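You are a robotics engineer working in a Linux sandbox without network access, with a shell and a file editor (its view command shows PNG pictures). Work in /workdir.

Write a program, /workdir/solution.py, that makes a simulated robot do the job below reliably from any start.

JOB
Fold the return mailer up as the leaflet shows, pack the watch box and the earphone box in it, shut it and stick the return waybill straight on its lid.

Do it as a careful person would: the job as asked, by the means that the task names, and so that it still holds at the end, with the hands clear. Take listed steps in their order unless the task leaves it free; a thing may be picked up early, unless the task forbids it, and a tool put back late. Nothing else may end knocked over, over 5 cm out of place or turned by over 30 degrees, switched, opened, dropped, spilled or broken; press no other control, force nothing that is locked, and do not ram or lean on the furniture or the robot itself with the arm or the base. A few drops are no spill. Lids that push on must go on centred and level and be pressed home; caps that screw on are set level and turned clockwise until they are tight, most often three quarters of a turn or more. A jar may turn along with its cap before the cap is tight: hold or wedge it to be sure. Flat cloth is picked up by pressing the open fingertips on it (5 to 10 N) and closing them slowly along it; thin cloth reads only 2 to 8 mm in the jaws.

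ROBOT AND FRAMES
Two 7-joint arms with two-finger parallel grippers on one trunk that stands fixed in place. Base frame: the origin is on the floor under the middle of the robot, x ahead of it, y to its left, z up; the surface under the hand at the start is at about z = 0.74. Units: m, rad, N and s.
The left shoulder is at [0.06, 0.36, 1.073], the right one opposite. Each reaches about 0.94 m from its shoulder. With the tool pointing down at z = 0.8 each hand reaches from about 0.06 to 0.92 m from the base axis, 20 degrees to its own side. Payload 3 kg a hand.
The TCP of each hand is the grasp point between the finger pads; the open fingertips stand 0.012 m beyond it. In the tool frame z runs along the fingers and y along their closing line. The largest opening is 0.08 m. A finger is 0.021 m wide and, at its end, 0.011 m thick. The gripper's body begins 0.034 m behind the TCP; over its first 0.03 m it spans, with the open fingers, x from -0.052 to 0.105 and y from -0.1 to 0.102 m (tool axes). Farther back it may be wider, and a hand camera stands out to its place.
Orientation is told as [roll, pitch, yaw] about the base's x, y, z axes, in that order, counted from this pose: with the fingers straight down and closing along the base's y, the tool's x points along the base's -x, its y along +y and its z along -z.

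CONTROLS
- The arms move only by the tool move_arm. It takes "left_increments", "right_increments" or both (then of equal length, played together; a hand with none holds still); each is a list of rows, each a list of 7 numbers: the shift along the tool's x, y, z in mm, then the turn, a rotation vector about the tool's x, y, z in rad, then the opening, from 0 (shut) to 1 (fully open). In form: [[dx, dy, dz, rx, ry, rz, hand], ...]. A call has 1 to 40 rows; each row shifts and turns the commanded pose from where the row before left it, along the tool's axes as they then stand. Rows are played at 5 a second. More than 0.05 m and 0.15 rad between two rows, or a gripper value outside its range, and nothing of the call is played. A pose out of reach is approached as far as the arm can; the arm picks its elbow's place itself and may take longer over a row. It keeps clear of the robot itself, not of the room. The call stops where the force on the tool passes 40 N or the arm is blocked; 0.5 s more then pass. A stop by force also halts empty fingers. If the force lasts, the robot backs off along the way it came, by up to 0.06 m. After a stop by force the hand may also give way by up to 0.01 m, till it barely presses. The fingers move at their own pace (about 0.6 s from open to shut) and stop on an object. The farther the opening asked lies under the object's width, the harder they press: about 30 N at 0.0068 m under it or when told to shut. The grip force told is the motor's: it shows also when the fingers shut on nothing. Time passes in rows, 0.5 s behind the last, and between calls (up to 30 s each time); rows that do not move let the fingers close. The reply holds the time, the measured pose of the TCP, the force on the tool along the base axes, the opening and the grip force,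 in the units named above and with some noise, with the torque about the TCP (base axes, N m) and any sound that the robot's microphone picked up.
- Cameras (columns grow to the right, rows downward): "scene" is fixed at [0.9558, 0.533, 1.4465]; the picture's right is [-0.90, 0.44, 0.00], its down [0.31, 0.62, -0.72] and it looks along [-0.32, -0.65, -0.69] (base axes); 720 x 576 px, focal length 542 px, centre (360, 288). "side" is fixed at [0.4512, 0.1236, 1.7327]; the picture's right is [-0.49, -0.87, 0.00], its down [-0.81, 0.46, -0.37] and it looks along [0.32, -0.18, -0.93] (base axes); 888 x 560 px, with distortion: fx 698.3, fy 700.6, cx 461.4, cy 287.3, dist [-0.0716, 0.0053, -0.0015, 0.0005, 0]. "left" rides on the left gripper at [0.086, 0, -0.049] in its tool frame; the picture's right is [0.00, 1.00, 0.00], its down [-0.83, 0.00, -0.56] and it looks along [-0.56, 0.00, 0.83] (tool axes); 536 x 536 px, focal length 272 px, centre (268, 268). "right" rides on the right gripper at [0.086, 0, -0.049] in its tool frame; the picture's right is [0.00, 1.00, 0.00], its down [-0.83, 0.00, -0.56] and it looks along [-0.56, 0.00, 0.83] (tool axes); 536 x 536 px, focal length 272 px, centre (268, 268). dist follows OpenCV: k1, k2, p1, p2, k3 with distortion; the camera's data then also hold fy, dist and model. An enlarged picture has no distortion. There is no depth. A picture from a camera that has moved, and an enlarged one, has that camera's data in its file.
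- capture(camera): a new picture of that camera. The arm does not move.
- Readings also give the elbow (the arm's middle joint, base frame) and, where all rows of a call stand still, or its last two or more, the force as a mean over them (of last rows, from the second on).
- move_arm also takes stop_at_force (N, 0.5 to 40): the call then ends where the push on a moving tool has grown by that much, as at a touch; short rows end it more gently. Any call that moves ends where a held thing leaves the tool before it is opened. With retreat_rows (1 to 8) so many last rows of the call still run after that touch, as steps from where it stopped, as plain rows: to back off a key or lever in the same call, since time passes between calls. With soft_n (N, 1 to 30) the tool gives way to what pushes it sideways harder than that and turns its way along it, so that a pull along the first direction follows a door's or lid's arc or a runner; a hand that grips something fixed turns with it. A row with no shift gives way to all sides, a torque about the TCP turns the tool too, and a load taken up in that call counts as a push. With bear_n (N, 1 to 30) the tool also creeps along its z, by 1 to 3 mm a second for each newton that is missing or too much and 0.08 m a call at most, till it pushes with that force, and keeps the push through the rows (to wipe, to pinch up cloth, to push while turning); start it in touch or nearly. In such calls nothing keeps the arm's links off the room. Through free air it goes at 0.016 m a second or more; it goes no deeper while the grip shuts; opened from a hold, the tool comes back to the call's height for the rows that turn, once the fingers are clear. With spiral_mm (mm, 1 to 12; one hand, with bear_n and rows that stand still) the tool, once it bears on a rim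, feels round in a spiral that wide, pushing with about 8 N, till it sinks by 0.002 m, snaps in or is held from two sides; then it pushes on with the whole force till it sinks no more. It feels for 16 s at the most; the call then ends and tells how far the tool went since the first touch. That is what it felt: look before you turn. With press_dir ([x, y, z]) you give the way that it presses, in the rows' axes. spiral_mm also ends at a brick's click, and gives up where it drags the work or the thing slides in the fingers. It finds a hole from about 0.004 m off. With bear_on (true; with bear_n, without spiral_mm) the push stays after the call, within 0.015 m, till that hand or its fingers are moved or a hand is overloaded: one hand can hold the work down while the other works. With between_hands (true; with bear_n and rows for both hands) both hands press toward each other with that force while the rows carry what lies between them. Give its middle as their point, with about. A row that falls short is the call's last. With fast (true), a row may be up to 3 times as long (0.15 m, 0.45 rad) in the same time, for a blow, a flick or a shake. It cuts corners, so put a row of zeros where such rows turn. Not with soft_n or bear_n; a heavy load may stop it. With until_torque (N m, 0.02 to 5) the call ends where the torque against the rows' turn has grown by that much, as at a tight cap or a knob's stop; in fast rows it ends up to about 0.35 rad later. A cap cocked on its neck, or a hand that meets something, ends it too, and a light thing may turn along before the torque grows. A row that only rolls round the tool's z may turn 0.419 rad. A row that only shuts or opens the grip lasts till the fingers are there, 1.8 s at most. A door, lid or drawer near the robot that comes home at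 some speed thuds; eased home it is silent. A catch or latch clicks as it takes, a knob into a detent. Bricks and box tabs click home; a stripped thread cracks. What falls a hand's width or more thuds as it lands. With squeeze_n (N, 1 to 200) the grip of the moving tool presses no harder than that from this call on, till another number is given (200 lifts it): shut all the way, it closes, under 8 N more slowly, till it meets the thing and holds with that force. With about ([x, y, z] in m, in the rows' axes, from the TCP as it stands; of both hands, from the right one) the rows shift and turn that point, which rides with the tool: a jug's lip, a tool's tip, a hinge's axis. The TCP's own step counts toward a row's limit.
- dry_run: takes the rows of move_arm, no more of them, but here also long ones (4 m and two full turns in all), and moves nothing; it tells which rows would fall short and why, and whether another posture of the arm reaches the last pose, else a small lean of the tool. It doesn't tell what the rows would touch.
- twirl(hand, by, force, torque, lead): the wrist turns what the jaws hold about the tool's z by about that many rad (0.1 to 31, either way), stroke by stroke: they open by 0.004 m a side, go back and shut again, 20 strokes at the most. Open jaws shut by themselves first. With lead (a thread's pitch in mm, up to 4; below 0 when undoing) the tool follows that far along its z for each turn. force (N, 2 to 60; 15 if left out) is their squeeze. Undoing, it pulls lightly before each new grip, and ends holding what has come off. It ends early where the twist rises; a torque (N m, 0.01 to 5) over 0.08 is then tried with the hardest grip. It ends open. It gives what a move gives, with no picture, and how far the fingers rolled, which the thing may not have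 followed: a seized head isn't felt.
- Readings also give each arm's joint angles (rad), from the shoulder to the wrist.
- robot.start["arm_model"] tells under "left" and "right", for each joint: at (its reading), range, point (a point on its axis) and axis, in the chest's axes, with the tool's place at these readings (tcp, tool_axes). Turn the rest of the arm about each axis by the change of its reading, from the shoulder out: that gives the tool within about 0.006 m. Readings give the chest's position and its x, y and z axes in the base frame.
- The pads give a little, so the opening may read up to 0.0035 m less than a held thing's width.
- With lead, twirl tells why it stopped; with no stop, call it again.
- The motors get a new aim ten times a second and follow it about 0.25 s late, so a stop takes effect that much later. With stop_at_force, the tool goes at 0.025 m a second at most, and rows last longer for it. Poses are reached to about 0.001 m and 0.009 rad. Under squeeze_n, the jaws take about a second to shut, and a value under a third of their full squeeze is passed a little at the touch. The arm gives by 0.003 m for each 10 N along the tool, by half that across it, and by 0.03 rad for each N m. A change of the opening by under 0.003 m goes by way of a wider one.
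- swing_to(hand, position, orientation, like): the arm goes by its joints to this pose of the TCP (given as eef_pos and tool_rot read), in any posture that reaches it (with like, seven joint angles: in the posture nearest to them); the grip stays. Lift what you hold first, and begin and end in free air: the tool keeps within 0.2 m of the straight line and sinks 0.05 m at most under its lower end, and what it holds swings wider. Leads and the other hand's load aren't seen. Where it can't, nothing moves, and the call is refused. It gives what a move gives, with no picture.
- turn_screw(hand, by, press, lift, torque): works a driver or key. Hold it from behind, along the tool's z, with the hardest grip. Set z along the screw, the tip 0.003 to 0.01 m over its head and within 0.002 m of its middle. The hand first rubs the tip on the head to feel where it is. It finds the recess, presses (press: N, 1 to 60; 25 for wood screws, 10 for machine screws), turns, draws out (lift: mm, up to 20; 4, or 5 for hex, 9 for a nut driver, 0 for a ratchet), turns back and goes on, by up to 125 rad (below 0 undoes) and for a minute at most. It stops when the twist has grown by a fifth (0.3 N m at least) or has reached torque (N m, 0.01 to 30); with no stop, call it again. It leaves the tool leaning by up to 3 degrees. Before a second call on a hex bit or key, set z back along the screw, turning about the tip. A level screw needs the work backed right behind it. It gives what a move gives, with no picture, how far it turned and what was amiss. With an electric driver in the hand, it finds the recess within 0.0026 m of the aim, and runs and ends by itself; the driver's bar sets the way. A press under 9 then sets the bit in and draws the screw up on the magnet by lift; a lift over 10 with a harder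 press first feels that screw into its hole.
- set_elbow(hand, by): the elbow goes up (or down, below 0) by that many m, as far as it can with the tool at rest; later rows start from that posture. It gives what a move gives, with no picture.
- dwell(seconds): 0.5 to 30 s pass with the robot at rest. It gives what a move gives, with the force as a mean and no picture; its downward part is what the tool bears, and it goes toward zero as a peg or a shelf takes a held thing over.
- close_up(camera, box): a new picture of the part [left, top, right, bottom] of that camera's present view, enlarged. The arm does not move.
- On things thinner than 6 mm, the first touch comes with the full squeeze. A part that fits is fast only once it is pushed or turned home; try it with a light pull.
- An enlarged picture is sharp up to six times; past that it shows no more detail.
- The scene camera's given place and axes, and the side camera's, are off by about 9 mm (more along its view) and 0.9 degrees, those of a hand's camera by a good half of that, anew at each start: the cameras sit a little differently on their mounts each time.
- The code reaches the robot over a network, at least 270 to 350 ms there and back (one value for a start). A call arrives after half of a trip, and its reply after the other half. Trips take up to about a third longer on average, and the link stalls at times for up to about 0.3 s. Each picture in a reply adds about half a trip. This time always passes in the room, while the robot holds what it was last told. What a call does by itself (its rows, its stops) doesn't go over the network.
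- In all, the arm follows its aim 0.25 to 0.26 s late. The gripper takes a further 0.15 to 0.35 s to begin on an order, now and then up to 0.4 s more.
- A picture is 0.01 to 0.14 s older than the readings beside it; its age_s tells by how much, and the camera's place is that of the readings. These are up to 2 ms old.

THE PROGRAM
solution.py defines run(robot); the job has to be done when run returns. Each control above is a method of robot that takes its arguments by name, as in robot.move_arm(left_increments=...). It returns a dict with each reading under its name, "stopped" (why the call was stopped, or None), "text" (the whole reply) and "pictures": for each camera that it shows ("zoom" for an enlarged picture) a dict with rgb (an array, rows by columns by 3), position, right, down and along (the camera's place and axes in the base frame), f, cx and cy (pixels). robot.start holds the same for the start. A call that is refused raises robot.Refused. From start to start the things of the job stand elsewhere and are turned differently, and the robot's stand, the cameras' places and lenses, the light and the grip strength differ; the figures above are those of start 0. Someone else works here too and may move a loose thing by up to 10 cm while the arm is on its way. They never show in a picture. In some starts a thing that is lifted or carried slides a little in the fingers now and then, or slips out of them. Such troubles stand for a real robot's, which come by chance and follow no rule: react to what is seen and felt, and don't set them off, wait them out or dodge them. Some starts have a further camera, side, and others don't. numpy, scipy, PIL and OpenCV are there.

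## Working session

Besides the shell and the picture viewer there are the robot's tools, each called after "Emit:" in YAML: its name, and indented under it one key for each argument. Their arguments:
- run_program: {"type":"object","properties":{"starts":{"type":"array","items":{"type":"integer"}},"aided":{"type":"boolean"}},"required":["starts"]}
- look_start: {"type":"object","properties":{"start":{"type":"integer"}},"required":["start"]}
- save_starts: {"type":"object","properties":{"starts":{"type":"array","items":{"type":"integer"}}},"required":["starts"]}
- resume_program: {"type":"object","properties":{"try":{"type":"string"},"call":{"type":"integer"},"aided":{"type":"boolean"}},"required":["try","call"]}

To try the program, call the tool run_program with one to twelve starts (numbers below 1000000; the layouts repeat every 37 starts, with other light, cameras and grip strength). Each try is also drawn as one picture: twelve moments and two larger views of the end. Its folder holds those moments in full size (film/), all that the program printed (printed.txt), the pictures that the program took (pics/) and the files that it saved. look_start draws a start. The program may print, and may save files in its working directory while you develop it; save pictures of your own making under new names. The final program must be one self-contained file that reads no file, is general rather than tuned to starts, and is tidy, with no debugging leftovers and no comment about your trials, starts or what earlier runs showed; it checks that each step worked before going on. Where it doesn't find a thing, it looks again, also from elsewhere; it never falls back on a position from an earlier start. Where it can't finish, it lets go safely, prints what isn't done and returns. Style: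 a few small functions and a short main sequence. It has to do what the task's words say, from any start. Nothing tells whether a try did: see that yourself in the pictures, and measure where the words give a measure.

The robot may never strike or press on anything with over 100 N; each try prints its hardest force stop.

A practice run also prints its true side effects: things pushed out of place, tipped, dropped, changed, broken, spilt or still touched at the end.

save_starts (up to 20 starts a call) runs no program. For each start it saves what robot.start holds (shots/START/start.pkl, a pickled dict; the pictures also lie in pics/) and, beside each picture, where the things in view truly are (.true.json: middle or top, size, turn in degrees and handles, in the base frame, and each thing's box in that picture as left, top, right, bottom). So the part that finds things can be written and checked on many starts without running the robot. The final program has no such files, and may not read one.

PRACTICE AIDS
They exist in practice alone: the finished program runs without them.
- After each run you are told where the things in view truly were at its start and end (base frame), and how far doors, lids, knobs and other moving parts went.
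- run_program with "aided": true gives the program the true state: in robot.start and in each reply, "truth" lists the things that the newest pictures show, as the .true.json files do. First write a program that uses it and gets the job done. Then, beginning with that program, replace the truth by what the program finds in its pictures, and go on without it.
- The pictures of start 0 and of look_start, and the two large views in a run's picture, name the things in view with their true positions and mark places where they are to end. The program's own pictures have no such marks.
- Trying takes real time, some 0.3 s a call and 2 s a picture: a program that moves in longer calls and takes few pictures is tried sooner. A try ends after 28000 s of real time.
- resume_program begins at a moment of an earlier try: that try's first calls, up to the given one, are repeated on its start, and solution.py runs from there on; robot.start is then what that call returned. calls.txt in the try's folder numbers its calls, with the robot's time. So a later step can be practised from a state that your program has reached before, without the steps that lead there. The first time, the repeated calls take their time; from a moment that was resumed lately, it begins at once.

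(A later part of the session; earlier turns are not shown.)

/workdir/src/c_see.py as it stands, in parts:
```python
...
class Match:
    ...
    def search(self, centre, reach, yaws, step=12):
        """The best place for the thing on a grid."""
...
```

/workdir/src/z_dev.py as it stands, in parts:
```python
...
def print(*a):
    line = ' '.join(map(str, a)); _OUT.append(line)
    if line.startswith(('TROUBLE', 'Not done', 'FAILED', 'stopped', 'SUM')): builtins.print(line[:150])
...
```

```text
truly, parts that move: return mailer left inner wall turns from 90 (shut) to 0 (open) degrees: 0 at the start, 0 to 111.3 on the way, 101.7 at the end; return mailer right wall top turns from 90 (shut) to 0 (open) degrees: 0 at the start, 0 to 92.3 on the way, 80.8 at the end; return mailer right outer wall turns from 90 (shut) to 0 (open) degrees: 0 at the start, 0 to 90.4 on the way, 89.6 at the end; return mailer right inner wall turns from 90 (shut) to 0 (open) degrees: 0 at the start, 0 to 105 on the way, 98.5 at the end; return mailer left wall top turns from 90 (shut) to 0 (open) degrees: 0 at the start, -0.4 to 81.4 on the way, 77.5 at the end; return mailer left back ear turns from 90 (shut) to 0 (open) degrees: 0 at the start, -18.5 to 90 on the way, 89.6 at the end; return mailer right front ear turns from 90 (shut) to 0 (open) degrees: -0 at the start, -1.2 to 90 on the way, 89.8 at the end; return mailer left outer wall turns from 90 (shut) to 0 (open) degrees: 0 at the start, -1.1 to 90.4 on the way, 89.7 at the end

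start 35: the program ran to its end; ended at 1031 s after 383 calls; force stops 0; side effects: return watch on the floor; picture: runs/067_start35/film.png
truly, at the start (base frame, m): return mailer middle [0.608, -0.071, 0.741], turned -123.0 degrees; watch box middle [0.52, 0.157, 0.749], turned 90.0 degrees; return mailer inside top [0.611, -0.073, 0.743], turned -123.0 degrees; earphone box middle [0.75, 0.181, 0.749], turned 14.0 degrees; return waybill middle [0.726, -0.466, 0.815], turned -113.0 degrees; return mailer left inner wall middle [0.718, 0.101, 0.741], turned to 0.0 degrees (shut 90.0, open 0.0); return mailer right inner wall middle [0.498, -0.243, 0.741], turned to 0.0 degrees (shut 90.0, open 0.0); return mailer right wall top middle [0.516, -0.214, 0.741], turned to 0.0 degrees (shut 90.0, open 0.0); return mailer left front ear middle [0.599, 0.086, 0.741], turned to -0.0 degrees (shut 90.0, open 0.0); return mailer right outer wall middle [0.535, -0.185, 0.741], turned to 0.0 degrees (shut 90.0, open 0.0); return mailer left wall top middle [0.699, 0.072, 0.741], turned to 0.0 degrees (shut 90.0, open 0.0); return mailer right front ear middle [0.462, -0.129, 0.741], turned to -0.0 degrees (shut 90.0, open 0.0); return mailer right back ear middle [0.616, -0.228, 0.741], turned to 0.0 degrees (shut 90.0, open 0.0); return mailer left outer wall middle [0.68, 0.043, 0.741], turned to 0.0 degrees (shut 90.0, open 0.0); return mailer right lid wing middle [0.702, -0.268, 0.741], turned to 0.0 degrees (shut 90.0, open 0.0); return mailer front wall middle [0.529, -0.021, 0.741], turned to 0.0 degrees (shut 90.0, open 0.0)
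truly, at the end (base frame, m): return mailer middle [0.503, -0.089, 0.741], turned -90.0 degrees; watch box middle [0.506, 0.259, 0.009], turned -163.0 degrees; return mailer inside top [0.507, -0.089, 0.743], turned -90.0 degrees; earphone box middle [0.509, -0.087, 0.752], turned 1.0 degrees; return waybill middle [0.726, -0.466, 0.815], turned -113.0 degrees; return mailer left lid wing middle [0.577, 0.027, 0.865], turned to -0.6 degrees (shut 90.0, open 0.0); return mailer right lid wing middle [0.578, -0.204, 0.865], turned to -1.2 degrees (shut 90.0, open 0.0); return mailer left wall top middle [0.504, 0.012, 0.805], turned to 77.9 degrees (shut 90.0, open 0.0); return mailer right wall top middle [0.503, -0.189, 0.805], turned to 82.0 degrees (shut 90.0, open 0.0); return mailer left back ear middle [0.541, 0.011, 0.774], turned to 89.5 degrees (shut 90.0, open 0.0); return mailer left outer wall middle [0.504, 0.015, 0.773], turned to 89.7 degrees (shut 90.0, open 0.0); return mailer right back ear middle [0.54, -0.189, 0.774], turned to 89.5 degrees (shut 90.0, open 0.0); label feeder middle [0.755, -0.479, 0.777], turned -113.0 degrees; return mailer right outer wall middle [0.503, -0.192, 0.773], turned to 89.6 degrees (shut 90.0, open 0.0); return mailer left inner wall middle [0.504, 0.008, 0.775], turned to 101.3 degrees (shut 90.0, open 0.0); return mailer right inner wall middle [0.503, -0.185, 0.774], turned to 97.3 degrees (shut 90.0, open 0.0)
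truly, parts that move: return mailer left inner wall turns from 90 (shut) to 0 (open) degrees: 0 at the start, 0 to 119.6 on the way, 101.3 at the end; return mailer right inner wall turns from 90 (shut) to 0 (open) degrees: 0 at the start, 0 to 104.1 on the way, 97.3 at the end; return mailer right wall top turns from 90 (shut) to 0 (open) degrees: 0 at the start, 0 to 91.4 on the way, 82 at the end; return mailer left front ear turns from 90 (shut) to 0 (open) degrees: -0 at the start, -0.8 to 90 on the way, 89.5 at the end; return mailer right outer wall turns from 90 (shut) to 0 (open) degrees: 0 at the start, 0 to 90.4 on the way, 89.6 at the end; return mailer left wall top turns from 90 (shut) to 0 (open) degrees: 0 at the start, -0.4 to 79.7 on the way, 77.9 at the end; return mailer right front ear turns from 90 (shut) to 0 (open) degrees: -0 at the start, -1.3 to 90 on the way, 89.5 at the end; return mailer right back ear turns from 90 (shut) to 0 (open) degrees: 0 at the start, -19.4 to 90 on the way, 89.5 at the end
TROUBLE 913s #337 the watch box is not in the jaws ['pack:1140']
TROUBLE 948s #352 the watch box is not in the jaws ['pack:1140']
TROUBLE 980s #364 the watch box is not in the jaws ['pack:1140']
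TROUBLE 1016s #379 the watch box is not in the jaws ['pack:1140']
Not done: packing the watch box, folding the tuck flap, folding the right wing, folding the left wing, shutting the lid, laying the waybill on the lid

start 7: the program ran to its end; ended at 1504 s after 574 calls; force stops 0; side effects: none; picture: runs/067_start7/film.png
truly, at the start (base frame, m): return mailer middle [0.508, -0.102, 0.741], turned -126.0 degrees; watch box middle [0.426, 0.156, 0.749], turned -12.0 degrees; return mailer inside top [0.512, -0.104, 0.743], turned -126.0 degrees; earphone box middle [0.737, 0.133, 0.749], turned -135.0 degrees; return waybill middle [0.432, -0.48, 0.815], turned -123.0 degrees; return mailer right lid wing middle [0.591, -0.304, 0.741], turned to 0.0 degrees (shut 90.0, open 0.0); return mailer right back ear middle [0.508, -0.259, 0.741], turned to 0.0 degrees (shut 90.0, open 0.0); return mailer left front ear middle [0.509, 0.055, 0.741], turned to -0.0 degrees (shut 90.0, open 0.0); return mailer left inner wall middle [0.628, 0.063, 0.741], turned to 0.0 degrees (shut 90.0, open 0.0); return mailer left wall top middle [0.608, 0.036, 0.741], turned to 0.0 degrees (shut 90.0, open 0.0); return mailer left outer wall middle [0.588, 0.007, 0.741], turned to 0.0 degrees (shut 90.0, open 0.0); return mailer lid middle [0.658, -0.21, 0.741], turned to -0.0 degrees (shut 90.0, open 0.0); return mailer back wall middle [0.584, -0.157, 0.741], turned to -0.0 degrees (shut 90.0, open 0.0); label feeder middle [0.459, -0.497, 0.777], turned -123.0 degrees; return mailer right outer wall middle [0.429, -0.211, 0.741], turned to 0.0 degrees (shut 90.0, open 0.0); return mailer right wall top middle [0.409, -0.239, 0.741], turned to 0.0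 degrees (shut 90.0, open 0.0)
truly, at the end (base frame, m): return waybill middle [0.504, -0.127, 0.804], turned -90.0 degrees; label feeder middle [0.459, -0.497, 0.777], turned -123.0 degrees; return mailer right wall top middle [0.504, -0.229, 0.805], turned to 81.5 degrees (shut 90.0, open 0.0); return mailer left wall top middle [0.507, -0.029, 0.805], turned to 76.8 degrees (shut 90.0, open 0.0); barrel plug middle [0.584, -0.61, 0.746], turned -90.0 degrees; return mailer right outer wall middle [0.504, -0.233, 0.773], turned to 89.6 degrees (shut 90.0, open 0.0); return mailer left outer wall middle [0.507, -0.026, 0.773], turned to 89.7 degrees (shut 90.0, open 0.0); return mailer right inner wall middle [0.504, -0.226, 0.774], turned to 97.7 degrees (shut 90.0, open 0.0); return mailer right lid wing middle [0.505, -0.221, 0.779], turned to 90.7 degrees (shut 90.0, open 0.0); return mailer left inner wall middle [0.507, -0.033, 0.775], turned to 102.4 degrees (shut 90.0, open 0.0); lock lead middle [0.469, -0.634, 0.743]; barrel plug middle [0.584, -0.657, 0.746], turned -90.0 degrees; barrel plug middle [0.584, -0.706, 0.746], turned -90.0 degrees; return mailer lid middle [0.506, -0.129, 0.802], turned to 91.4 degrees (shut 90.0, open 0.0); lock lead middle [0.469, -0.73, 0.743]; return mailer back wall middle [0.567, -0.13, 0.773], turned to 90.8 degrees (shut 90.0, open 0.0)
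truly, parts that move: return mailer right lid wing turns from 90 (shut) to 0 (open) degrees: 0 at the start, -1.4 to 172 on the way, 90.7 at the end; return mailer right back ear turns from 90 (shut) to 0 (open) degrees: 0 at the start, -4.6 to 90 on the way, 89.6 at the end; return mailer left front ear turns from 90 (shut) to 0 (open) degrees: -0 at the start, -1.4 to 90 on the way, 89.5 at the end; return mailer left inner wall turns from 90 (shut) to 0 (open) degrees: 0 at the start, 0 to 118.1 on the way, 102.4 at the end; return mailer left wall top turns from 90 (shut) to 0 (open) degrees: 0 at the start, -0.2 to 79.7 on the way, 76.8 at the end; return mailer left outer wall turns from 90 (shut) to 0 (open) degrees: 0 at the start, -1.9 to 90.4 on the way, 89.7 at the end; return mailer lid turns from 90 (shut) to 0 (open) degrees: -0 at the start, -2.1 to 91.4 on the way, 91.4 at the end; return mailer back wall turns from 90 (shut) to 0 (open) degrees: -0 at the start, -0 to 137.6 on the way, 90.8 at the end

start 23: the program ran to its end; ended at 1386 s after 548 calls; force stops 0; side effects: none; picture: runs/067_start23/film.png
truly, at the start (base frame, m): return mailer middle [0.517, -0.11, 0.741], turned -79.0 degrees; watch box middle [0.453, 0.195, 0.749], turned 3.0 degrees; return mailer inside top [0.521, -0.109, 0.743], turned -79.0 degrees; earphone box middle [0.598, 0.172, 0.749], turned 109.0 degrees; return waybill middle [0.644, -0.446, 0.815], turned -69.0 degrees; return mailer left lid wing middle [0.677, 0.04, 0.741], turned to 0.0 degrees (shut 90.0, open 0.0); return mailer left back ear middle [0.583, 0.033, 0.741], turned to 0.0 degrees (shut 90.0, open 0.0); return mailer right inner wall middle [0.557, -0.31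, 0.741], turned to 0.0 degrees (shut 90.0, open 0.0); label feeder middle [0.674, -0.434, 0.777], turned -69.0 degrees; return mailer right wall top middle [0.551, -0.276, 0.741], turned to 0.0 degrees (shut 90.0, open 0.0); return mailer right outer wall middle [0.544, -0.242, 0.741], turned to 0.0 degrees (shut 90.0, open 0.0); return mailer left inner wall middle [0.478, 0.091, 0.741], turned to 0.0 degrees (shut 90.0, open 0.0); return mailer left wall top middle [0.484, 0.057, 0.741], turned to 0.0 degrees (shut 90.0, open 0.0); return mailer left outer wall middle [0.491, 0.023, 0.741], turned to 0.0 degrees (shut 90.0, open 0.0); return mailer right front ear middle [0.452, -0.252, 0.741], turned to -0.0 degrees (shut 90.0, open 0.0); return mailer right back ear middle [0.632, -0.217, 0.741], turned to 0.0 degrees (shut 90.0, open 0.0)
truly, at the end (base frame, m): return mailer middle [0.492, -0.107, 0.741], turned -90.0 degrees; return waybill middle [0.493, -0.105, 0.804], turned -89.0 degrees; label feeder middle [0.674, -0.434, 0.777], turned -69.0 degrees; return mailer right wall top middle [0.491, -0.207, 0.805], turned to 84.2 degrees (shut 90.0, open 0.0); barrel plug middle [0.584, -0.56, 0.746], turned -90.0 degrees; return mailer left wall top middle [0.492, -0.007, 0.805], turned to 76.9 degrees (shut 90.0, open 0.0); lock lead middle [0.469, -0.584, 0.743]; return mailer right outer wall middle [0.491, -0.211, 0.773], turned to 89.6 degrees (shut 90.0, open 0.0); return mailer right inner wall middle [0.491, -0.203, 0.774], turned to 95.1 degrees (shut 90.0, open 0.0); return mailer right lid wing middle [0.492, -0.198, 0.779], turned to 91.7 degrees (shut 90.0, open 0.0); barrel plug middle [0.584, -0.607, 0.746], turned -90.0 degrees; return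 mailer left outer wall middle [0.492, -0.004, 0.773], turned to 89.7 degrees (shut 90.0, open 0.0); return mailer right front ear middle [0.454, -0.207, 0.774], turned to 89.6 degrees (shut 90.0, open 0.0); return mailer left inner wall middle [0.492, -0.011, 0.775], turned to 102.3 degrees (shut 90.0, open 0.0); return mailer left front ear middle [0.454, -0.007, 0.774], turned to 89.5 degrees (shut 90.0, open 0.0); barrel plug middle [0.584, -0.656, 0.746], turned -90.0 degrees
truly, parts that move: return mailer left lid wing turns from 90 (shut) to 0 (open) degrees: 0 at the start, 0 to 172 on the way, 102.7 at the end; return mailer left back ear turns from 90 (shut) to 0 (open) degrees: 0 at the start, -18.1 to 90 on the way, 89.6 at the end; return mailer right inner wall turns from 90 (shut) to 0 (open) degrees: 0 at the start, 0 to 111.3 on the way, 95.1 at the end; return mailer right wall top turns from 90 (shut) to 0 (open) degrees: 0 at the start, 0 to 93 on the way, 84.2 at the end; return mailer right outer wall turns from 90 (shut) to 0 (open) degrees: 0 at the start, 0 to 90 on the way, 89.6 at the end; return mailer left inner wall turns from 90 (shut) to 0 (open) degrees: 0 at the start, 0 to 120.5 on the way, 102.3 at the end; return mailer left wall top turns from 90 (shut) to 0 (open) degrees: 0 at the start, -0.3 to 79.8 on the way, 76.9 at the end; return mailer left outer wall turns from 90 (shut) to 0 (open) degrees: 0 at the start, -2 to 90.4 on the way, 89.7 at the end

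start 11: the program ran to its end; ended at 255 s after 114 calls; force stops 4, the hardest at 40 N; side effects: none; picture: runs/067_start11/film.png
truly, at the start (base frame, m): return mailer middle [0.449, -0.095, 0.741], turned -87.0 degrees; watch box middle [0.397, 0.199, 0.749], turned -148.0 degrees; return mailer inside top [0.453, -0.095, 0.743], turned -87.0 degrees; earphone box middle [0.679, 0.141, 0.749], turned -178.0 degrees; return waybill middle [0.482, -0.415, 0.815], turned -69.0 degrees; label feeder middle [0.512, -0.404, 0.777], turned -69.0 degrees; return mailer right inner wall middle [0.459, -0.299, 0.741], turned to 0.0 degrees (shut 90.0, open 0.0); return mailer left inner wall middle [0.439, 0.108, 0.741], turned to 0.0 degrees (shut 90.0, open 0.0); return mailer right wall top middle [0.457, -0.265, 0.741], turned to 0.0 degrees (shut 90.0, open 0.0); return mailer left wall top middle [0.441, 0.074, 0.741], turned to 0.0 degrees (shut 90.0, open 0.0); return mailer left back ear middle [0.535, 0.036, 0.741], turned to 0.0 degrees (shut 90.0, open 0.0); return mailer left outer wall middle [0.443, 0.039, 0.741], turned to 0.0 degrees (shut 90.0, open 0.0); return mailer right back ear middle [0.547, -0.218, 0.741], turned to 0.0 degrees (shut 90.0, open 0.0); return mailer right outer wall middle [0.455, -0.23, 0.741], turned to 0.0 degrees (shut 90.0, open 0.0); return mailer left lid wing middle [0.629, 0.029, 0.741], turned to 0.0 degrees (shut 90.0, open 0.0); barrel plug middle [0.534, -0.56, 0.746], turned -90.0 degrees
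truly, at the end (base frame, m): return mailer middle [0.449, -0.095, 0.741], turned -87.0 degrees; watch box middle [0.397, 0.199, 0.749], turned -148.0 degrees; return mailer inside top [0.453, -0.095, 0.743], turned -87.0 degrees; earphone box middle [0.679, 0.141, 0.749], turned -178.0 degrees; return waybill middle [0.482, -0.415, 0.815], turned -69.0 degrees; label feeder middle [0.512, -0.404, 0.777], turned -69.0 degrees; return mailer right inner wall middle [0.459, -0.299, 0.741], turned to 0.0 degrees (shut 90.0, open 0.0); return mailer left inner wall middle [0.439, 0.108, 0.741], turned to 0.0 degrees (shut 90.0, open 0.0); return mailer right wall top middle [0.457, -0.265, 0.741], turned to 0.0 degrees (shut 90.0, open 0.0); return mailer left wall top middle [0.441, 0.074, 0.741], turned to 0.0 degrees (shut 90.0, open 0.0); return mailer left back ear middle [0.535, 0.036, 0.741], turned to 0.0 degrees (shut 90.0, open 0.0); lock lead middle [0.419, -0.584, 0.743]; return mailer right outer wall middle [0.455, -0.23, 0.741], turned to 0.0 degrees (shut 90.0, open 0.0); return mailer right back ear middle [0.547, -0.218, 0.741], turned to 0.0 degrees (shut 90.0, open 0.0); return mailer left outer wall middle [0.443, 0.039, 0.741], turned to 0.0 degrees (shut 90.0, open 0.0); return mailer left lid wing middle [0.629, 0.029, 0.741], turned to 0.0 degrees (shut 90.0, open 0.0)
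truly, parts that move: return mailer right inner wall turns from 90 (shut) to 0 (open) degrees: 0 at the start, 0 to 0 on the way, 0 at the end; return mailer left inner wall turns from 90 (shut) to 0 (open) degrees: 0 at the start, 0 to 0 on the way, 0 at the end; return mailer right wall top turns from 90 (shut) to 0 (open) degrees: 0 at the start, 0 to 0 on the way, 0 at the end; return mailer left wall top turns from 90 (shut) to 0 (open) degrees: 0 at the start, 0 to 0 on the way, 0 at the end; return mailer left back ear turns from 90 (shut) to 0 (open) degrees: 0 at the start, 0 to 0 on the way, 0 at the end; return mailer left outer wall turns from 90 (shut) to 0 (open) degrees: 0 at the start, 0 to 0 on the way, 0 at the end; return mailer right back ear turns from 90 (shut) to 0 (open) degrees: 0 at the start, 0 to 0 on the way, 0 at the end; return mailer right outer wall turns from 90 (shut) to 0 (open) degrees: 0 at the start, 0 to 0 on the way, 0 at the end
TROUBLE 61s #24 stopped in row 3 (right hand): the force on the tool passed its limit at 40 N (the readings are from after the stop); the commanded po
TROUBLE 117s #51 stopped in row 3 (right hand): the force on the tool passed its limit at 40 N (the readings are from after the stop); the commanded p
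TROUBLE 172s #78 stopped in row 3 (right hand): the force on the tool passed its limit at 40 N (the readings are from after the stop); the commanded p
TROUBLE 225s #105 stopped in row 3 (right hand): the force on the tool passed its limit at 40 N (the readings are from after the stop); the commanded 
Not done: raising the front wall, creasing the back wall, raising the back wall, folding the left ears, raising the left wall, locking the left wall,
```

```bash
cd /workdir; for s in 17 9 14 5 20 26 35 7 23 0; do echo -n "$s: "; grep -E ' down \||pressed|click|TROUBLE' runs/067_start$s/dev.txt | python3 -c "
import sys,re
o=[]
for l in sys.stdin:
    if ' down |' in l:
        s='R' if 'Rtop' in l else 'L'; g=lambda k:(re.search(s+k+r'=(\d+)',l) or [0,'?'])[1]; o.append('\n   '+s+' '+g('top')+'/'+g('inner'))
    elif 'pressed' in l:
        m=re.search(r'pressed (\d+) (\S+) grip (\S+)',l); F=re.search(r'F (\S+) (\S+) w (\S+) (\S+)',l); i=1+(s=='R'); o.append(f\"[{m[1]} g{float(m[3]):.0f} F{float(F[i]):.0f} w{float(F[i+2]):.0f} {g('top')}/{g('inner')}]\")
    elif 'TROUBLE' in l: o.append('T')
    else: o.append('CLICK')
print(' '.join(o))"; done; grep -hE 'held|label|packed\? way|CHEAT' runs/067_start{17,9,14,5,26,7,23}/dev.txt | grep -vE 'age|left the tool' | cut -c1-130 | sort | uniq -c | sort -k2 | head -40
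```

```text
17: 
   L 57/111 [30 g28 F1 w8 58/121] T 
   L 46/114 [30 g28 F5 w9 57/122] T 
   L 45/114 [30 g28 F5 w8 56/123] [6 g7 F24 w9 61/118] CLICK [6 g9 F19 w10 80/100] 
   R 92/72 [30 g26 F5 w16 81/86] [6 g8 F17 w17 76/94] [6 g9 F19 w18 76/94] [6 g7 F16 w17 75/96] [6 g8 F20 w17 76/95] [30 g27 F6 w9 77/103] CLICK [9 g8 F17 w10 81/99]
9: 
   L 53/111 [30 g20 F2 w8 58/121] [6 g7 F24 w9 65/114] CLICK [6 g7 F22 w10 80/100] 
   R 92/71 [30 g21 F4 w18 84/82] [6 g7 F17 w19 79/90] [6 g6 F21 w19 79/90] [6 g6 F18 w18 78/91] [6 g7 F20 w19 79/90] [30 g21 F5 w9 74/106] CLICK [9 g8 F17 w9 81/99]
14: 
   L 54/111 [30 g28 F4 w8 58/121] T 
   L 41/113 [30 g22 F13 w17 48/116] [6 g3 F19 w16 60/112] [6 g4 F20 w16 73/100] [6 g22 F28 w9 63/116] [6 g22 F24 w9 65/114] [30 g25 F4 w9 65/115] [9 g15 F24 w9 64/115] [9 g15 F24 w9 69/111] 
   L 43/112 [30 g22 F11 w15 52/116] [6 g4 F22 w11 65/112] [6 g14 F20 w9 69/110] [6 g6 F21 w9 70/110] CLICK [6 g7 F18 w9 80/101] 
   R 91/72 [30 g24 F4 w9 70/110] CLICK [6 g8 F17 w10 83/98]
5: 
   L 51/112 [30 g20 F3 w8 58/121] [6 g7 F23 w9 64/115] CLICK [6 g8 F20 w10 80/101] 
   R 91/72 [30 g22 F7 w14 75/96] [6 g7 F20 w14 71/104] [6 g7 F23 w14 71/104] [6 g6 F19 w14 71/104] [6 g6 F21 w14 71/104] [30 g24 F3 w9 69/111] [9 g6 F18 w12 70/107] [9 g6 F21 w12 69/107] 
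   R 75/104 [30 g31 F0 w9 76/105] CLICK [6 g5 F16 w9 81/100]
20: 
   L 73/96 [30 g28 F1 w8 69/111] T 
   L 47/113 [30 g29 F7 w8 58/122] T T 
   L 50/114 [30 g28 F4 w8 58/122] T
26: 
   L 78/91 [30 g27 F1 w9 69/111] CLICK [6 g8 F21 w10 80/100] 
   R 92/71 [30 g24 F5 w17 83/83] [6 g7 F18 w18 77/92] [6 g7 F22 w18 78/92] [6 g7 F19 w17 77/93] [6 g8 F19 w18 77/94] [30 g26 F3 w9 75/105] [9 g7 F19 w13 70/104] [9 g7 F20 w14 71/104] 
   R 79/100 [30 g29 F3 w9 80/101] CLICK [6 g7 F18 w10 81/100]
35: 
   L 58/109 [30 g40 F1 w8 60/120] [6 g8 F24 w9 63/116] [6 g9 F22 w10 74/106] [6 g19 F29 w9 74/106] [6 g18 F25 w9 75/105] [30 g27 F4 w9 75/106] [9 g8 F18 w9 72/108] CLICK [9 g9 F18 w9 80/101] 
   R 91/72 [30 g25 F5 w16 81/86] [6 g5 F20 w17 75/96] [6 g7 F23 w17 75/96] [6 g6 F18 w16 75/97] [6 g7 F22 w17 75/96] [30 g27 F4 w9 76/104] CLICK [9 g10 F19 w9 82/98] T T T T
7: 
   L 28/110 [30 g27 F31 w28 31/112] [6 g6 F28 w32 42/110] [6 g3 F25 w28 53/106] [6 g4 F20 w10 60/118] [6 g6 F20 w11 70/109] [30 g30 F6 w9 70/110] [9 g9 F21 w9 65/115] [9 g10 F21 w9 76/105] 
   L 30/111 [30 g23 F23 w28 33/112] [6 g5 F25 w29 45/110] [6 g5 F24 w27 59/101] [6 g6 F20 w9 69/111] CLICK [6 g6 F21 w9 80/101] 
   R 92/72 [30 g24 F5 w14 72/99] [6 g7 F19 w14 71/103] [6 g7 F23 w14 72/103] [6 g6 F19 w15 72/100] [6 g5 F22 w15 72/100] [30 g28 F4 w9 71/109] [9 g7 F22 w10 69/110] [9 g7 F23 w10 69/110] 
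   R 78/101 [30 g28 F2 w9 79/102] CLICK [6 g7 F17 w10 81/99]
23: 
   L 57/113 [30 g23 F2 w8 59/120] [6 g8 F20 w9 64/116] CLICK [6 g8 F21 w9 80/101] 
   R 91/73 [30 g22 F5 w16 78/90] [6 g6 F16 w16 74/98] [6 g7 F19 w16 74/98] [6 g5 F16 w15 73/99] [6 g6 F18 w16 73/99] [30 g28 F7 w9 70/110] [9 g6 F17 w13 70/105] [9 g5 F19 w13 70/105] 
   R 74/94 [30 g27 F0 w9 70/110] CLICK [6 g8 F18 w10 86/95]
0: 
   L 53/110 [30 g20 F1 w9 58/121] [6 g6 F18 w9 61/118] [6 g7 F19 w10 74/106] [6 g6 F17 w10 72/108] CLICK [6 g6 F21 w9 80/100]
      1    CHEAT Linner 60 107.6
      1    CHEAT Rinner 60 102.5
      1    CHEAT Rinner 60 103.2
      1    CHEAT Rinner 60 108.7
      1    CHEAT Rinner 61 105.5
      1    CHEAT Rtop 0 28.5
      1    CHEAT Rtop 46 69.5
      1    CHEAT Rtop 46 76.0
      1    CHEAT Rtop 46 76.7
      1    CHEAT Rtop 48 73.6
      2    CHEAT moved
     22    CHEAT pose
      1    held [ 0.4 -0.1  1.6] 0.91 true [ 1.9  0.6 -3.6] -30.0 64
      1    held [-1.9  0.1  0.3] 0.95 true [ 0.2  0.6 -3.7] -31.0 64
      1    held [-4.2 -0.5  0.4] 0.94 true [-2.4  1.1 -4.8] -31.0 64
      1    held [-5.4 -1.7  0.4] 0.95 true [-4.1 -2.  -2.5] -31.0 64
      1    held [-6.3 -3.4  1.4] 0.95 true [-6.  -4.2 -3.9] -31.0 63
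      1    held [-7.9 -6.1  1.6] 0.91 true [-6.6 -6.2 -3.1] 150.0 116
      1    held [4.7 6.3 0.1] 0.06 true [-0.2  1.3 -4.4] -30.0 64
      1    packed? waybill [ -1.3 -10.8   0. ] 7 0.9 err [ 0.2 -0.1  6.1]
      1    packed? waybill [-0.3 -1.1  0. ] 0 0.91 err [ 0.3 -0.6 -0.3]
      1    packed? waybill [0.5 3.  0. ] 1 0.89 err [0.  0.7 1.9]
      1    packed? waybill [1.3 1.3 0. ] -1 0.89 err [-0.5  0.2  0.6]
      1    packed? waybill [1.4 2.  0. ] 0 0.86 err [ 0.2 -0.2 -0.9]
      1    packed? waybill [1.6 2.9 0. ] -1 0.9 err [-0.3  0.6 -0.3]
      1    packed? waybill [1.7 3.  0. ] 1 0.92 err [-0.3 -0.3  1.1]
```

```bash
cd /workdir; ls; wc -l src/*; cat src/a_base.py src/b_robot.py
```

```text
bak
dev
mk
pics
runs
shots
solution.py
src
start0
   94 src/a_base.py
  273 src/b_robot.py
  313 src/c_see.py
  173 src/d_job.py
  232 src/e_fold.py
  218 src/f_shut.py
   53 src/m.py
  106 src/z_dev.py
 1462 total
import re
from contextlib import suppress
from functools import partial
from itertools import accumulate, product

import cv2
import numpy as np
from scipy.spatial.distance import cdist
from scipy.spatial.transform import Rotation

# Lengths are in mm and angles in degrees unless a name says otherwise.
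TABLE = 740.0
LEFT, RIGHT = -1, 1
NAME = {LEFT: 'left', RIGHT: 'right'}
DOWN = np.diag([-1.0, 1.0, -1.0])
X, Y, Z = np.eye(3)
REST = (0.2, -0.1, -0.1, 2.3, 0.2, 0.9, -1.0)
POSE = {'x': 10, 'y': 10, 'yaw': 6}
FEEDER = 75
DEPTH = 470
SLOPE = 55
VANTAGES = ((40, 320, 270, 90, -12), (20, 170, 360, 180, 8), (130, 250, 340, 130, -5))
HAND_OUTLINE = np.array([*product((-22, 22), (-100, -50, 50, 100), [-34]), *product([105], (-25, 25), [-40]), (0, -50, 12), (0, 50, 12)])
SIDE_ROOM = np.array([(130, 150), (170, 100), (170, 170), (215, 185), (250, 80), (265, 155), (315, 130), (365, 100), (372, 40), (380, -20), (362, -105), (310, -140), (255, -170), (200, -205)])


class Trouble(Exception):
    """A step did not work out."""


def cos(angle):
    return np.cos(np.radians(angle))


def sin(angle):
    return np.sin(np.radians(angle))


def wrap(angle):
    return (angle + 180) % 360 - 180


def turn(axis, angle):
    return cv2.Rodrigues(np.asarray(axis, float) * np.radians(angle))[0]


def rotvec(matrix):
    return Rotation.from_matrix(matrix).as_rotvec()


def hand(azimuth, lean=0, tilt=0):
    """Tool axes: camera toward the azimuth, wrist leaning away from it and tilted along the jaws."""
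    return turn(Z, azimuth + 180) @ DOWN @ turn(Y, lean) @ turn(X, tilt)


class Frame:
    """A place on the table. With side LEFT, poses written for the right hand come out mirrored."""

    def __init__(self, x, y, yaw, side=RIGHT, z=TABLE, pitch=0):
        self.x, self.y, self.yaw, self.side, self.pitch = x, y, yaw, side, pitch
        self.origin, self.axes = np.array([x, y, z]), turn(Z, yaw) @ turn(X, pitch)

    def on(self, side):
        return self.moved((0, 0, 0), 0, side)

    def moved(self, local, pitch=0, side=None):
        x, y, z = self.point(local)
        return Frame(x, y, self.yaw, side or self.side, z, self.pitch + pitch)

    def point(self, local):
        return self.origin + (np.asarray(local, float) * [self.side, 1, 1]) @ self.axes.T

    def local(self, point):
        return (np.asarray(point, float) - self.origin) @ self.axes * [self.side, 1, 1]

    def pose(self, local, axes, gap=0, spot=(0, 0, 12), rows=None):
        """The waypoint that puts a spot of the tool at a local point, with the jaws a gap apart."""
        tcp = np.asarray(local, float) - axes @ spot
        axes = np.diag([self.side, 1, 1]) @ axes @ np.diag([1, self.side, 1])
        return self.point(tcp), self.axes @ axes, gap, rows


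def shift(first, second):
    """How far apart two places are, counting a degree as 2 mm."""
    return np.hypot(first.x - second.x, first.y - second.y) + 2 * abs(wrap(first.yaw - second.yaw))


def raised(waypoint, by, rows=None):
    return waypoint[0] + by * Z, waypoint[1], waypoint[2], rows


def stay(rows, gap=None):
    return None, None, gap, rows


class Arm:
    """Kinematics of one arm, with balls (x, y, z, radius) that cover its links and the room they need."""
    HAND = np.array([(0, y, -55, 22) for y in range(-80, 81, 20)] + [(0, y, -78, 28) for y in range(-75, 76, 25)]
                    + [(0, 0, -z, r) for z, r in ((125, 47), (160, 50), (200, 56), (245, 58))] + [(0, -62, -125, 42), (0, 62, -125, 42)]
                    + [(-38, 0, -52, 18), (-38, 0, -75, 18), (92, 0, -57, 22), (70, 0, -72, 9), (50, 0, -86, 9)], float)
    FINGERS = np.array([(0, way * y, z, r) for way in (-1, 1) for y, z, r in ((5, 4, 8), (13, -14, 9), (17, -27, 11))], float)
    FOREARM = np.array([(0, -5, 65), (0, 55, 65), (15, 78, 55), (55, 94, 48), (95, 94, 46), (135, 82, 44), (175, 55, 53), (215, 15, 68), (260, 0, 68)])

    def __init__(self, start, side):
        model, chest = start['arm_model'][NAME[side]], np.array(start['chest axes'])
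        origin = np.array(start['chest position']) * 1000
        self.side, self.zero, self.limits = side, np.array(model['at']), np.array(model['range'])
        self.points = np.array(model['point']) @ chest * 1000 + origin
        self.axes = np.array(model['axis']) @ chest
        self.axes /= np.linalg.norm(self.axes, axis=1, keepdims=True)
        self.tcp = np.array(model['tcp']) @ chest * 1000 + origin
        self.tool = Rotation.from_matrix((np.array(model['tool_axes']) @ chest).T).as_matrix()
        self.twists = np.zeros((7, 4, 4))
        self.twists[:, :3] = np.concatenate([np.cross(np.eye(3), self.axes[:, None]), np.cross(self.points, self.axes)[..., None]], axis=2)

    def forward(self, joints):
        """The TCP, the tool's axes, and a point on each joint's axis with that axis."""
        change = (joints - self.zero)[:, None, None]
        moves = np.array(list(accumulate(np.eye(4) + np.sin(change) * self.twists + (1 - np.cos(change)) * self.twists @ self.twists, np.matmul)))
        spins, shifts = moves[:, :3, :3], moves[:, :3, 3]
        return spins[6] @ self.tcp + shifts[6], spins[6] @ self.tool, (spins @ self.points[..., None])[..., 0] + shifts, (spins @ self.axes[..., None])[..., 0]

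    def linearise(self, joints):
        tcp, tool, points, hinges = self.forward(joints)
        (a, b, c), (x, y, z) = hinges.T, (tcp - points).T / 1000
        return tcp, tool, np.array([b * z - c * y, c * x - a * z, a * y - b * x, 0.3 * a, 0.3 * b, 0.3 * c])

    def solve(self, joints, position, axes, rounds=5):
        """The nearest joint angles for a pose, and by how much they miss it."""
        for _ in range(rounds):
            tcp, tool, jacobian = self.linearise(joints)
            error = np.r_[(position - tcp) / 1000, 0.3 * cv2.Rodrigues(axes @ tool.T)[0].ravel()]
            if np.linalg.norm(error) < 3e-4:
                break
            change = jacobian.T @ np.linalg.solve(jacobian @ jacobian.T + 1e-4 * np.eye(6), error)
            joints = np.clip(joints + change * min(1, 0.3 / abs(change).max()), *self.limits.T)
        return joints, 1000 * np.linalg.norm(error)

    def outward(self, position):
        return (position - self.points[1]) * (1, 1, 0)

    def room(self, joints):
        return np.minimum(joints - self.limits[:, 0], self.limits[:, 1] - joints).min()

    def follow(self, joints, samples):
        """The largest miss along a path, how easy the path is (1 at best) and the arm's balls at each row."""
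        miss, ease, balls = 0, 1, []
        for position, axes, gap in samples:
            before, (joints, error) = joints, self.solve(joints, position, axes)
            balls.append(self.balls(joints, gap))
            elbow, miss = balls[-1][-1], max(miss, error)
            ease = min(ease, self.room(joints) / 0.2, (joints[5] + 0.05) / 0.35, (2.1 - abs(joints[[0, 2]]).max()) / 0.5, 1.5 - error / 4,
                       (0.75 - abs(joints - before).max()) / 0.4, (-self.side * elbow[1] - 130) / 90, (elbow[2] - TABLE - 330) / 100)
        return miss, ease, balls

    def sound(self, joints):
        elbow = self.forward(joints)[2][3]
        return self.room(joints) > 0.05 and abs(joints[0]) < 1.8 and elbow[2] > TABLE + 330 and elbow[1] * self.side < -130

    def postures(self, position, axes):
        """Quite different postures that reach the same pose."""
        seeds = product((-1, 0, 1), (-2.2, -1, 1, 2.2), (-2.5, -0.8, 0.9))
        found = [self.solve(np.array([a, -0.2, -a, 2.3, b, 0.9, c]), position, axes, 40) for a, b, c in seeds]
        return [posture for posture, error in found if error < 1 and self.sound(posture)]

    def swivels(self, joints):
        """Chains of postures that swing the elbow while the hand stays where it is."""
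        (position, axes, jacobian), chains = self.linearise(joints), []
        for way in np.outer((-1, 1), np.linalg.svd(jacobian)[2][-1]):
            chain = [joints]
            for _ in range(7):
                free = np.linalg.svd(self.linearise(chain[-1])[2])[2][-1]
                way = free * np.sign(free @ way)
                posture, error = self.solve(chain[-1] + 0.5 * way, position, axes, 10)
                if error > 1 or not self.sound(posture):
                    break
                chain = chain + [posture]
                chains.append(chain)
        return chains

    def balls(self, joints, gap):
        tcp, tool, points, hinges = self.forward(joints)
        local = np.vstack([self.HAND, self.FINGERS + np.sign(self.FINGERS) * (0, gap / 2, 0, 0)])
        wrist, forearm = points[5], hinges[4] * np.sign(hinges[4] @ (points[5] - points[3]))
        centres = np.vstack([tcp + local[:, :3] @ tool.T, wrist + self.FOREARM[:, :2] @ (-forearm, hinges[5] * self.side),
                             (wrist + tcp - 207 * tool[:, 2]) / 2, points[2], points[3]])
        return np.column_stack([centres, np.concatenate([local[:, 3], self.FOREARM[:, 2], (58, 75, 85)])])


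def clearance(first, second):
    """The least distance between the arms, given the balls of each at every row."""
    pairs = [(first[min(row, len(first) - 1)], second[min(row, len(second) - 1)]) for row in range(max(len(first), len(second)))]
    return min((cdist(a[:, :3], b[:, :3]) - a[:, 3:] - b[:, 3]).min() for a, b in pairs)


class Bot:
    """Moves the hands through waypoints (position, axes, gap, rows) given in the base frame."""

    def __init__(self, robot):
        self.robot, self.last, self.clicks = robot, robot.start, 0
        self.arm = {side: Arm(robot.start, side) for side in NAME}
        self.aim = {side: self.pose(side) for side in NAME}
        self.gap = {side: min(80, self.width(side)) for side in NAME}

    def call(self, control, **arguments):
        """Use one of the robot's controls, and count the clicks that it has heard."""
        reply = getattr(self.robot, control)(**arguments)
        self.clicks += reply['text'].count('click')
        return reply

    def read(self, side, key):
        return np.array(self.last[f'{NAME[side]}_{key}'])

    def pose(self, side):
        return self.read(side, 'eef_pos') * 1000, Rotation.from_euler('xyz', self.read(side, 'tool_rot')).as_matrix() @ DOWN

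    def width(self, side):
        return float(self.read(side, 'grip_width')) * 1000

    def force(self, side):
        mean = f'{NAME[side]}_mean force' in self.last
        return self.read(side, 'mean force' if mean else 'contact_force')

    def samples(self, side, waypoints, step=45, spin=0.14, start=None):
        """One (position, axes, gap) for each row."""
        (position, axes), gap, out = start or self.aim[side], self.gap[side], []
        for to, to_axes, to_gap, rows in waypoints:
            shift = np.zeros(3) if to is None else to - position
            twist = np.zeros(3) if to_axes is None else rotvec(axes.T @ to_axes)
            widen = 0 if to_gap is None else to_gap - gap
            rows = max(rows or 1, int(np.ceil(max(np.linalg.norm(shift) / (48 if rows else step), np.linalg.norm(twist) / spin))))
            for part in np.arange(1, rows + 1) / rows:
                out.append((position + shift * part, axes @ cv2.Rodrigues(twist * part)[0], gap + widen * (part if to is not None else 1)))
            position, axes, gap = out[-1]
        return out

    def follow(self, side, samples, joints=None):
        joints = self.read(side, 'joint angles') if joints is None else joints
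        return self.arm[side].follow(joints, samples or [(*self.pose(side), self.gap[side])])

    def rehearse(self, plan):
        """The largest miss, the ease and the least clearance between the arms."""
        misses, eases, balls = zip(*(self.follow(side, plan.get(side)) for side in NAME))
        return max(misses), min(ease for side, ease in zip(NAME, eases) if side in plan), clearance(*balls)

    def move(self, paths, step=45, spin=0.14, **options):
        plan = {side: self.samples(side, path, step, spin) for side, path in paths.items()}
        miss, _, clear = self.rehearse(plan)
        if miss > 8 or clear < -5:
            raise Trouble('the arms cannot make this move')
        length = max(map(len, plan.values()))
        for first in range(0, length, 40):
            rows = {}
            for side, samples in plan.items():
                rows[NAME[side] + '_increments'] = []
                for row in range(first, min(first + 40, length)):
                    (position, axes), (to, to_axes, gap) = self.aim[side], samples[min(row, len(samples) - 1)]
                    change = np.r_[(to - position) @ axes, rotvec(axes.T @ to_axes), np.clip(gap / 80, 0, 1)]
                    rows[NAME[side] + '_increments'].append(change.round(7).tolist())
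                    self.aim[side], self.gap[side] = (to, to_axes), gap
            self.last = self.call('move_arm', **rows, **options)
            if self.last['stopped']:
                self.aim = {side: self.pose(side) for side in NAME}
                lost = re.search(r'row (\d+) \((\w+) hand\): the held thing left', self.last['stopped'])
                if not lost or self.gap[LEFT if lost[2] == NAME[LEFT] else RIGHT] < 5 and 'squeeze_n' not in options:
                    raise Trouble(self.last['stopped'])
                row = first + int(lost[1]) - 1
                rest = {side: [(*sample, 1) for sample in samples[min(row, len(samples) - 1):]] for side, samples in plan.items()}
                return self.move(rest, **options)
        for side in plan:
            if np.linalg.norm(self.pose(side)[0] - self.aim[side][0]) > 14 + 0.35 * np.linalg.norm(self.force(side)):
                self.aim[side] = self.pose(side)
                raise Trouble('an arm fell short')

    def route(self, side, path, height):
        """Waypoints up to a height, across and down to the path's start, turning the way that suits the wrist."""
        (position, axes), (to, to_axes, gap, _) = self.aim[side], path[0]
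        start, end = (np.r_[p[:2], max(p[2], TABLE + height)] for p in (position, to))
        headings = [np.degrees(np.arctan2(m[1, 0] + m[0, 1], m[0, 0] - m[1, 1])) for m in (axes, to_axes)]
        leans = [rotvec(hand(heading).T @ m) for heading, m in zip(headings, (axes, to_axes))]
        shortest, ways = wrap(headings[1] - headings[0]), []
        for by in [shortest] + [shortest - 360 * np.sign(shortest)] * int(abs(shortest) > 20):
            rows = int(np.ceil(max(np.linalg.norm(end - start) / 45, np.hypot(np.radians(by), np.linalg.norm(leans[1] - leans[0])) / 0.125, 1)))
            across = [(start + (end - start) * part, hand(headings[0] + by * part) @ cv2.Rodrigues(leans[0] + (leans[1] - leans[0]) * part)[0], gap, None)
                      for part in np.arange(1, rows + 1) / rows]
            way = [(start, axes, None, None)] + across + path[:1]
            ways.append((self.follow(side, self.samples(side, way + path[1:]))[1], way))
            if ways[-1][0] > 0:
                break
        return max(ways, key=lambda way: way[0])[1]

    def arrange(self, paths, enough=0.9):
        """Swing the elbows, with the hands at rest, into postures that suit the paths; tells how well they do."""
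        plan = {side: self.samples(side, path) for side, path in paths.items()}
        _, ease, clear = self.rehearse(plan)
        if ease > enough and clear > 15 + 35 * enough:
            return enough
        options = []
        for side in NAME:
            joints = self.read(side, 'joint angles')
            chains = [[joints]] + (self.arm[side].swivels(joints) if side in plan else [])
            options.append([(chain, *self.follow(side, plan.get(side), chain[-1])[1:]) for chain in chains])

        def merit(pair):
            chains, eases, balls = zip(*pair)
            worst = min((clearance(*balls) - 15) / 35, *(ease for side, ease in zip(NAME, eases) if side in plan))
            return worst + 0.1 * sum(eases) - 0.02 * sum(map(len, chains))
        for side, (chain, _, _) in zip(NAME, max(product(*options), key=merit)):
            all(self.swing(side, posture) for posture in chain[1:])
        _, ease, clear = self.rehearse(plan)
        return min(ease, (clear - 15) / 35)

    def swing(self, side, posture, pose=None):
        """Change the posture by a joint move; tells whether the arm found a way."""
        position, axes = pose or self.aim[side]
        posture = self.arm[side].solve(np.array(posture, float), position, axes, 30)[0]
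        try:
            self.last = self.call('swing_to', hand=NAME[side], position=(position / 1000).tolist(), like=posture.tolist(),
                                  orientation=Rotation.from_matrix(axes @ DOWN).as_euler('xyz').tolist())
        except self.robot.Refused:
            return False
        self.aim[side] = self.pose(side) if self.last['stopped'] else (position, axes)
        return not self.last['stopped']

    def best_posture(self, side, path):
        """The merit of the posture from which a path is easiest, and that posture, high over the path's start."""
        over = np.r_[path[0][0][:2], max(path[0][0][2], TABLE + 260)], path[0][1]
        samples, other, options = self.samples(side, path, start=over), self.follow(-side, None)[2], [(-9, REST, over)]
        for posture in self.arm[side].postures(*over):
            _, ease, balls = self.follow(side, samples, posture)
            options.append((min(ease, (clearance(balls, other) - 15) / 35) - 0.02 * abs(posture - REST).sum(), posture, over))
        return max(options, key=lambda option: option[0])

    def leap(self, side, path):
        """Get to a path's start by a joint move where the wrist cannot turn there in its stride."""
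        position, axes = self.aim[side]
        self.move({side: [(np.r_[position[:2], max(position[2], TABLE + 260)], axes, path[0][2], None)]})
        if not self.swing(side, *self.best_posture(side, path)[1:]):
            raise Trouble('the arm finds no way')
        self.move({side: path[:1]})

    def go(self, paths, height=170):
        """Travel over everything to the starts of the paths; one hand waits for the other where they would meet."""
        routes = {side: self.route(side, path, height) for side, path in paths.items()}
        orders = [routes] + [{**routes, side: [stay(len(self.samples(-side, routes[-side])))] + routes[side]}
                             for side in routes if -side in routes]
        clearances = []
        for order in orders:
            clearances.append(self.rehearse({side: self.samples(side, path) for side, path in order.items()})[2])
            if clearances[-1] > 40:
                break
        order = orders[np.argmax(clearances)]
        if self.arrange(order, 0.4) > -0.3:
            self.move(order)
        else:
            for side, path in paths.items():
                self.leap(side, path)
        if self.arrange(paths) < -0.3 and len(paths) == 1:
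            self.leap(*paths, *paths.values())

    def visit(self, side, path, height=170, **options):
        self.go({side: path}, height)
        self.move({side: path[1:]}, **options)

    def wait(self, seconds):
        self.last = self.call('dwell', seconds=seconds)
```

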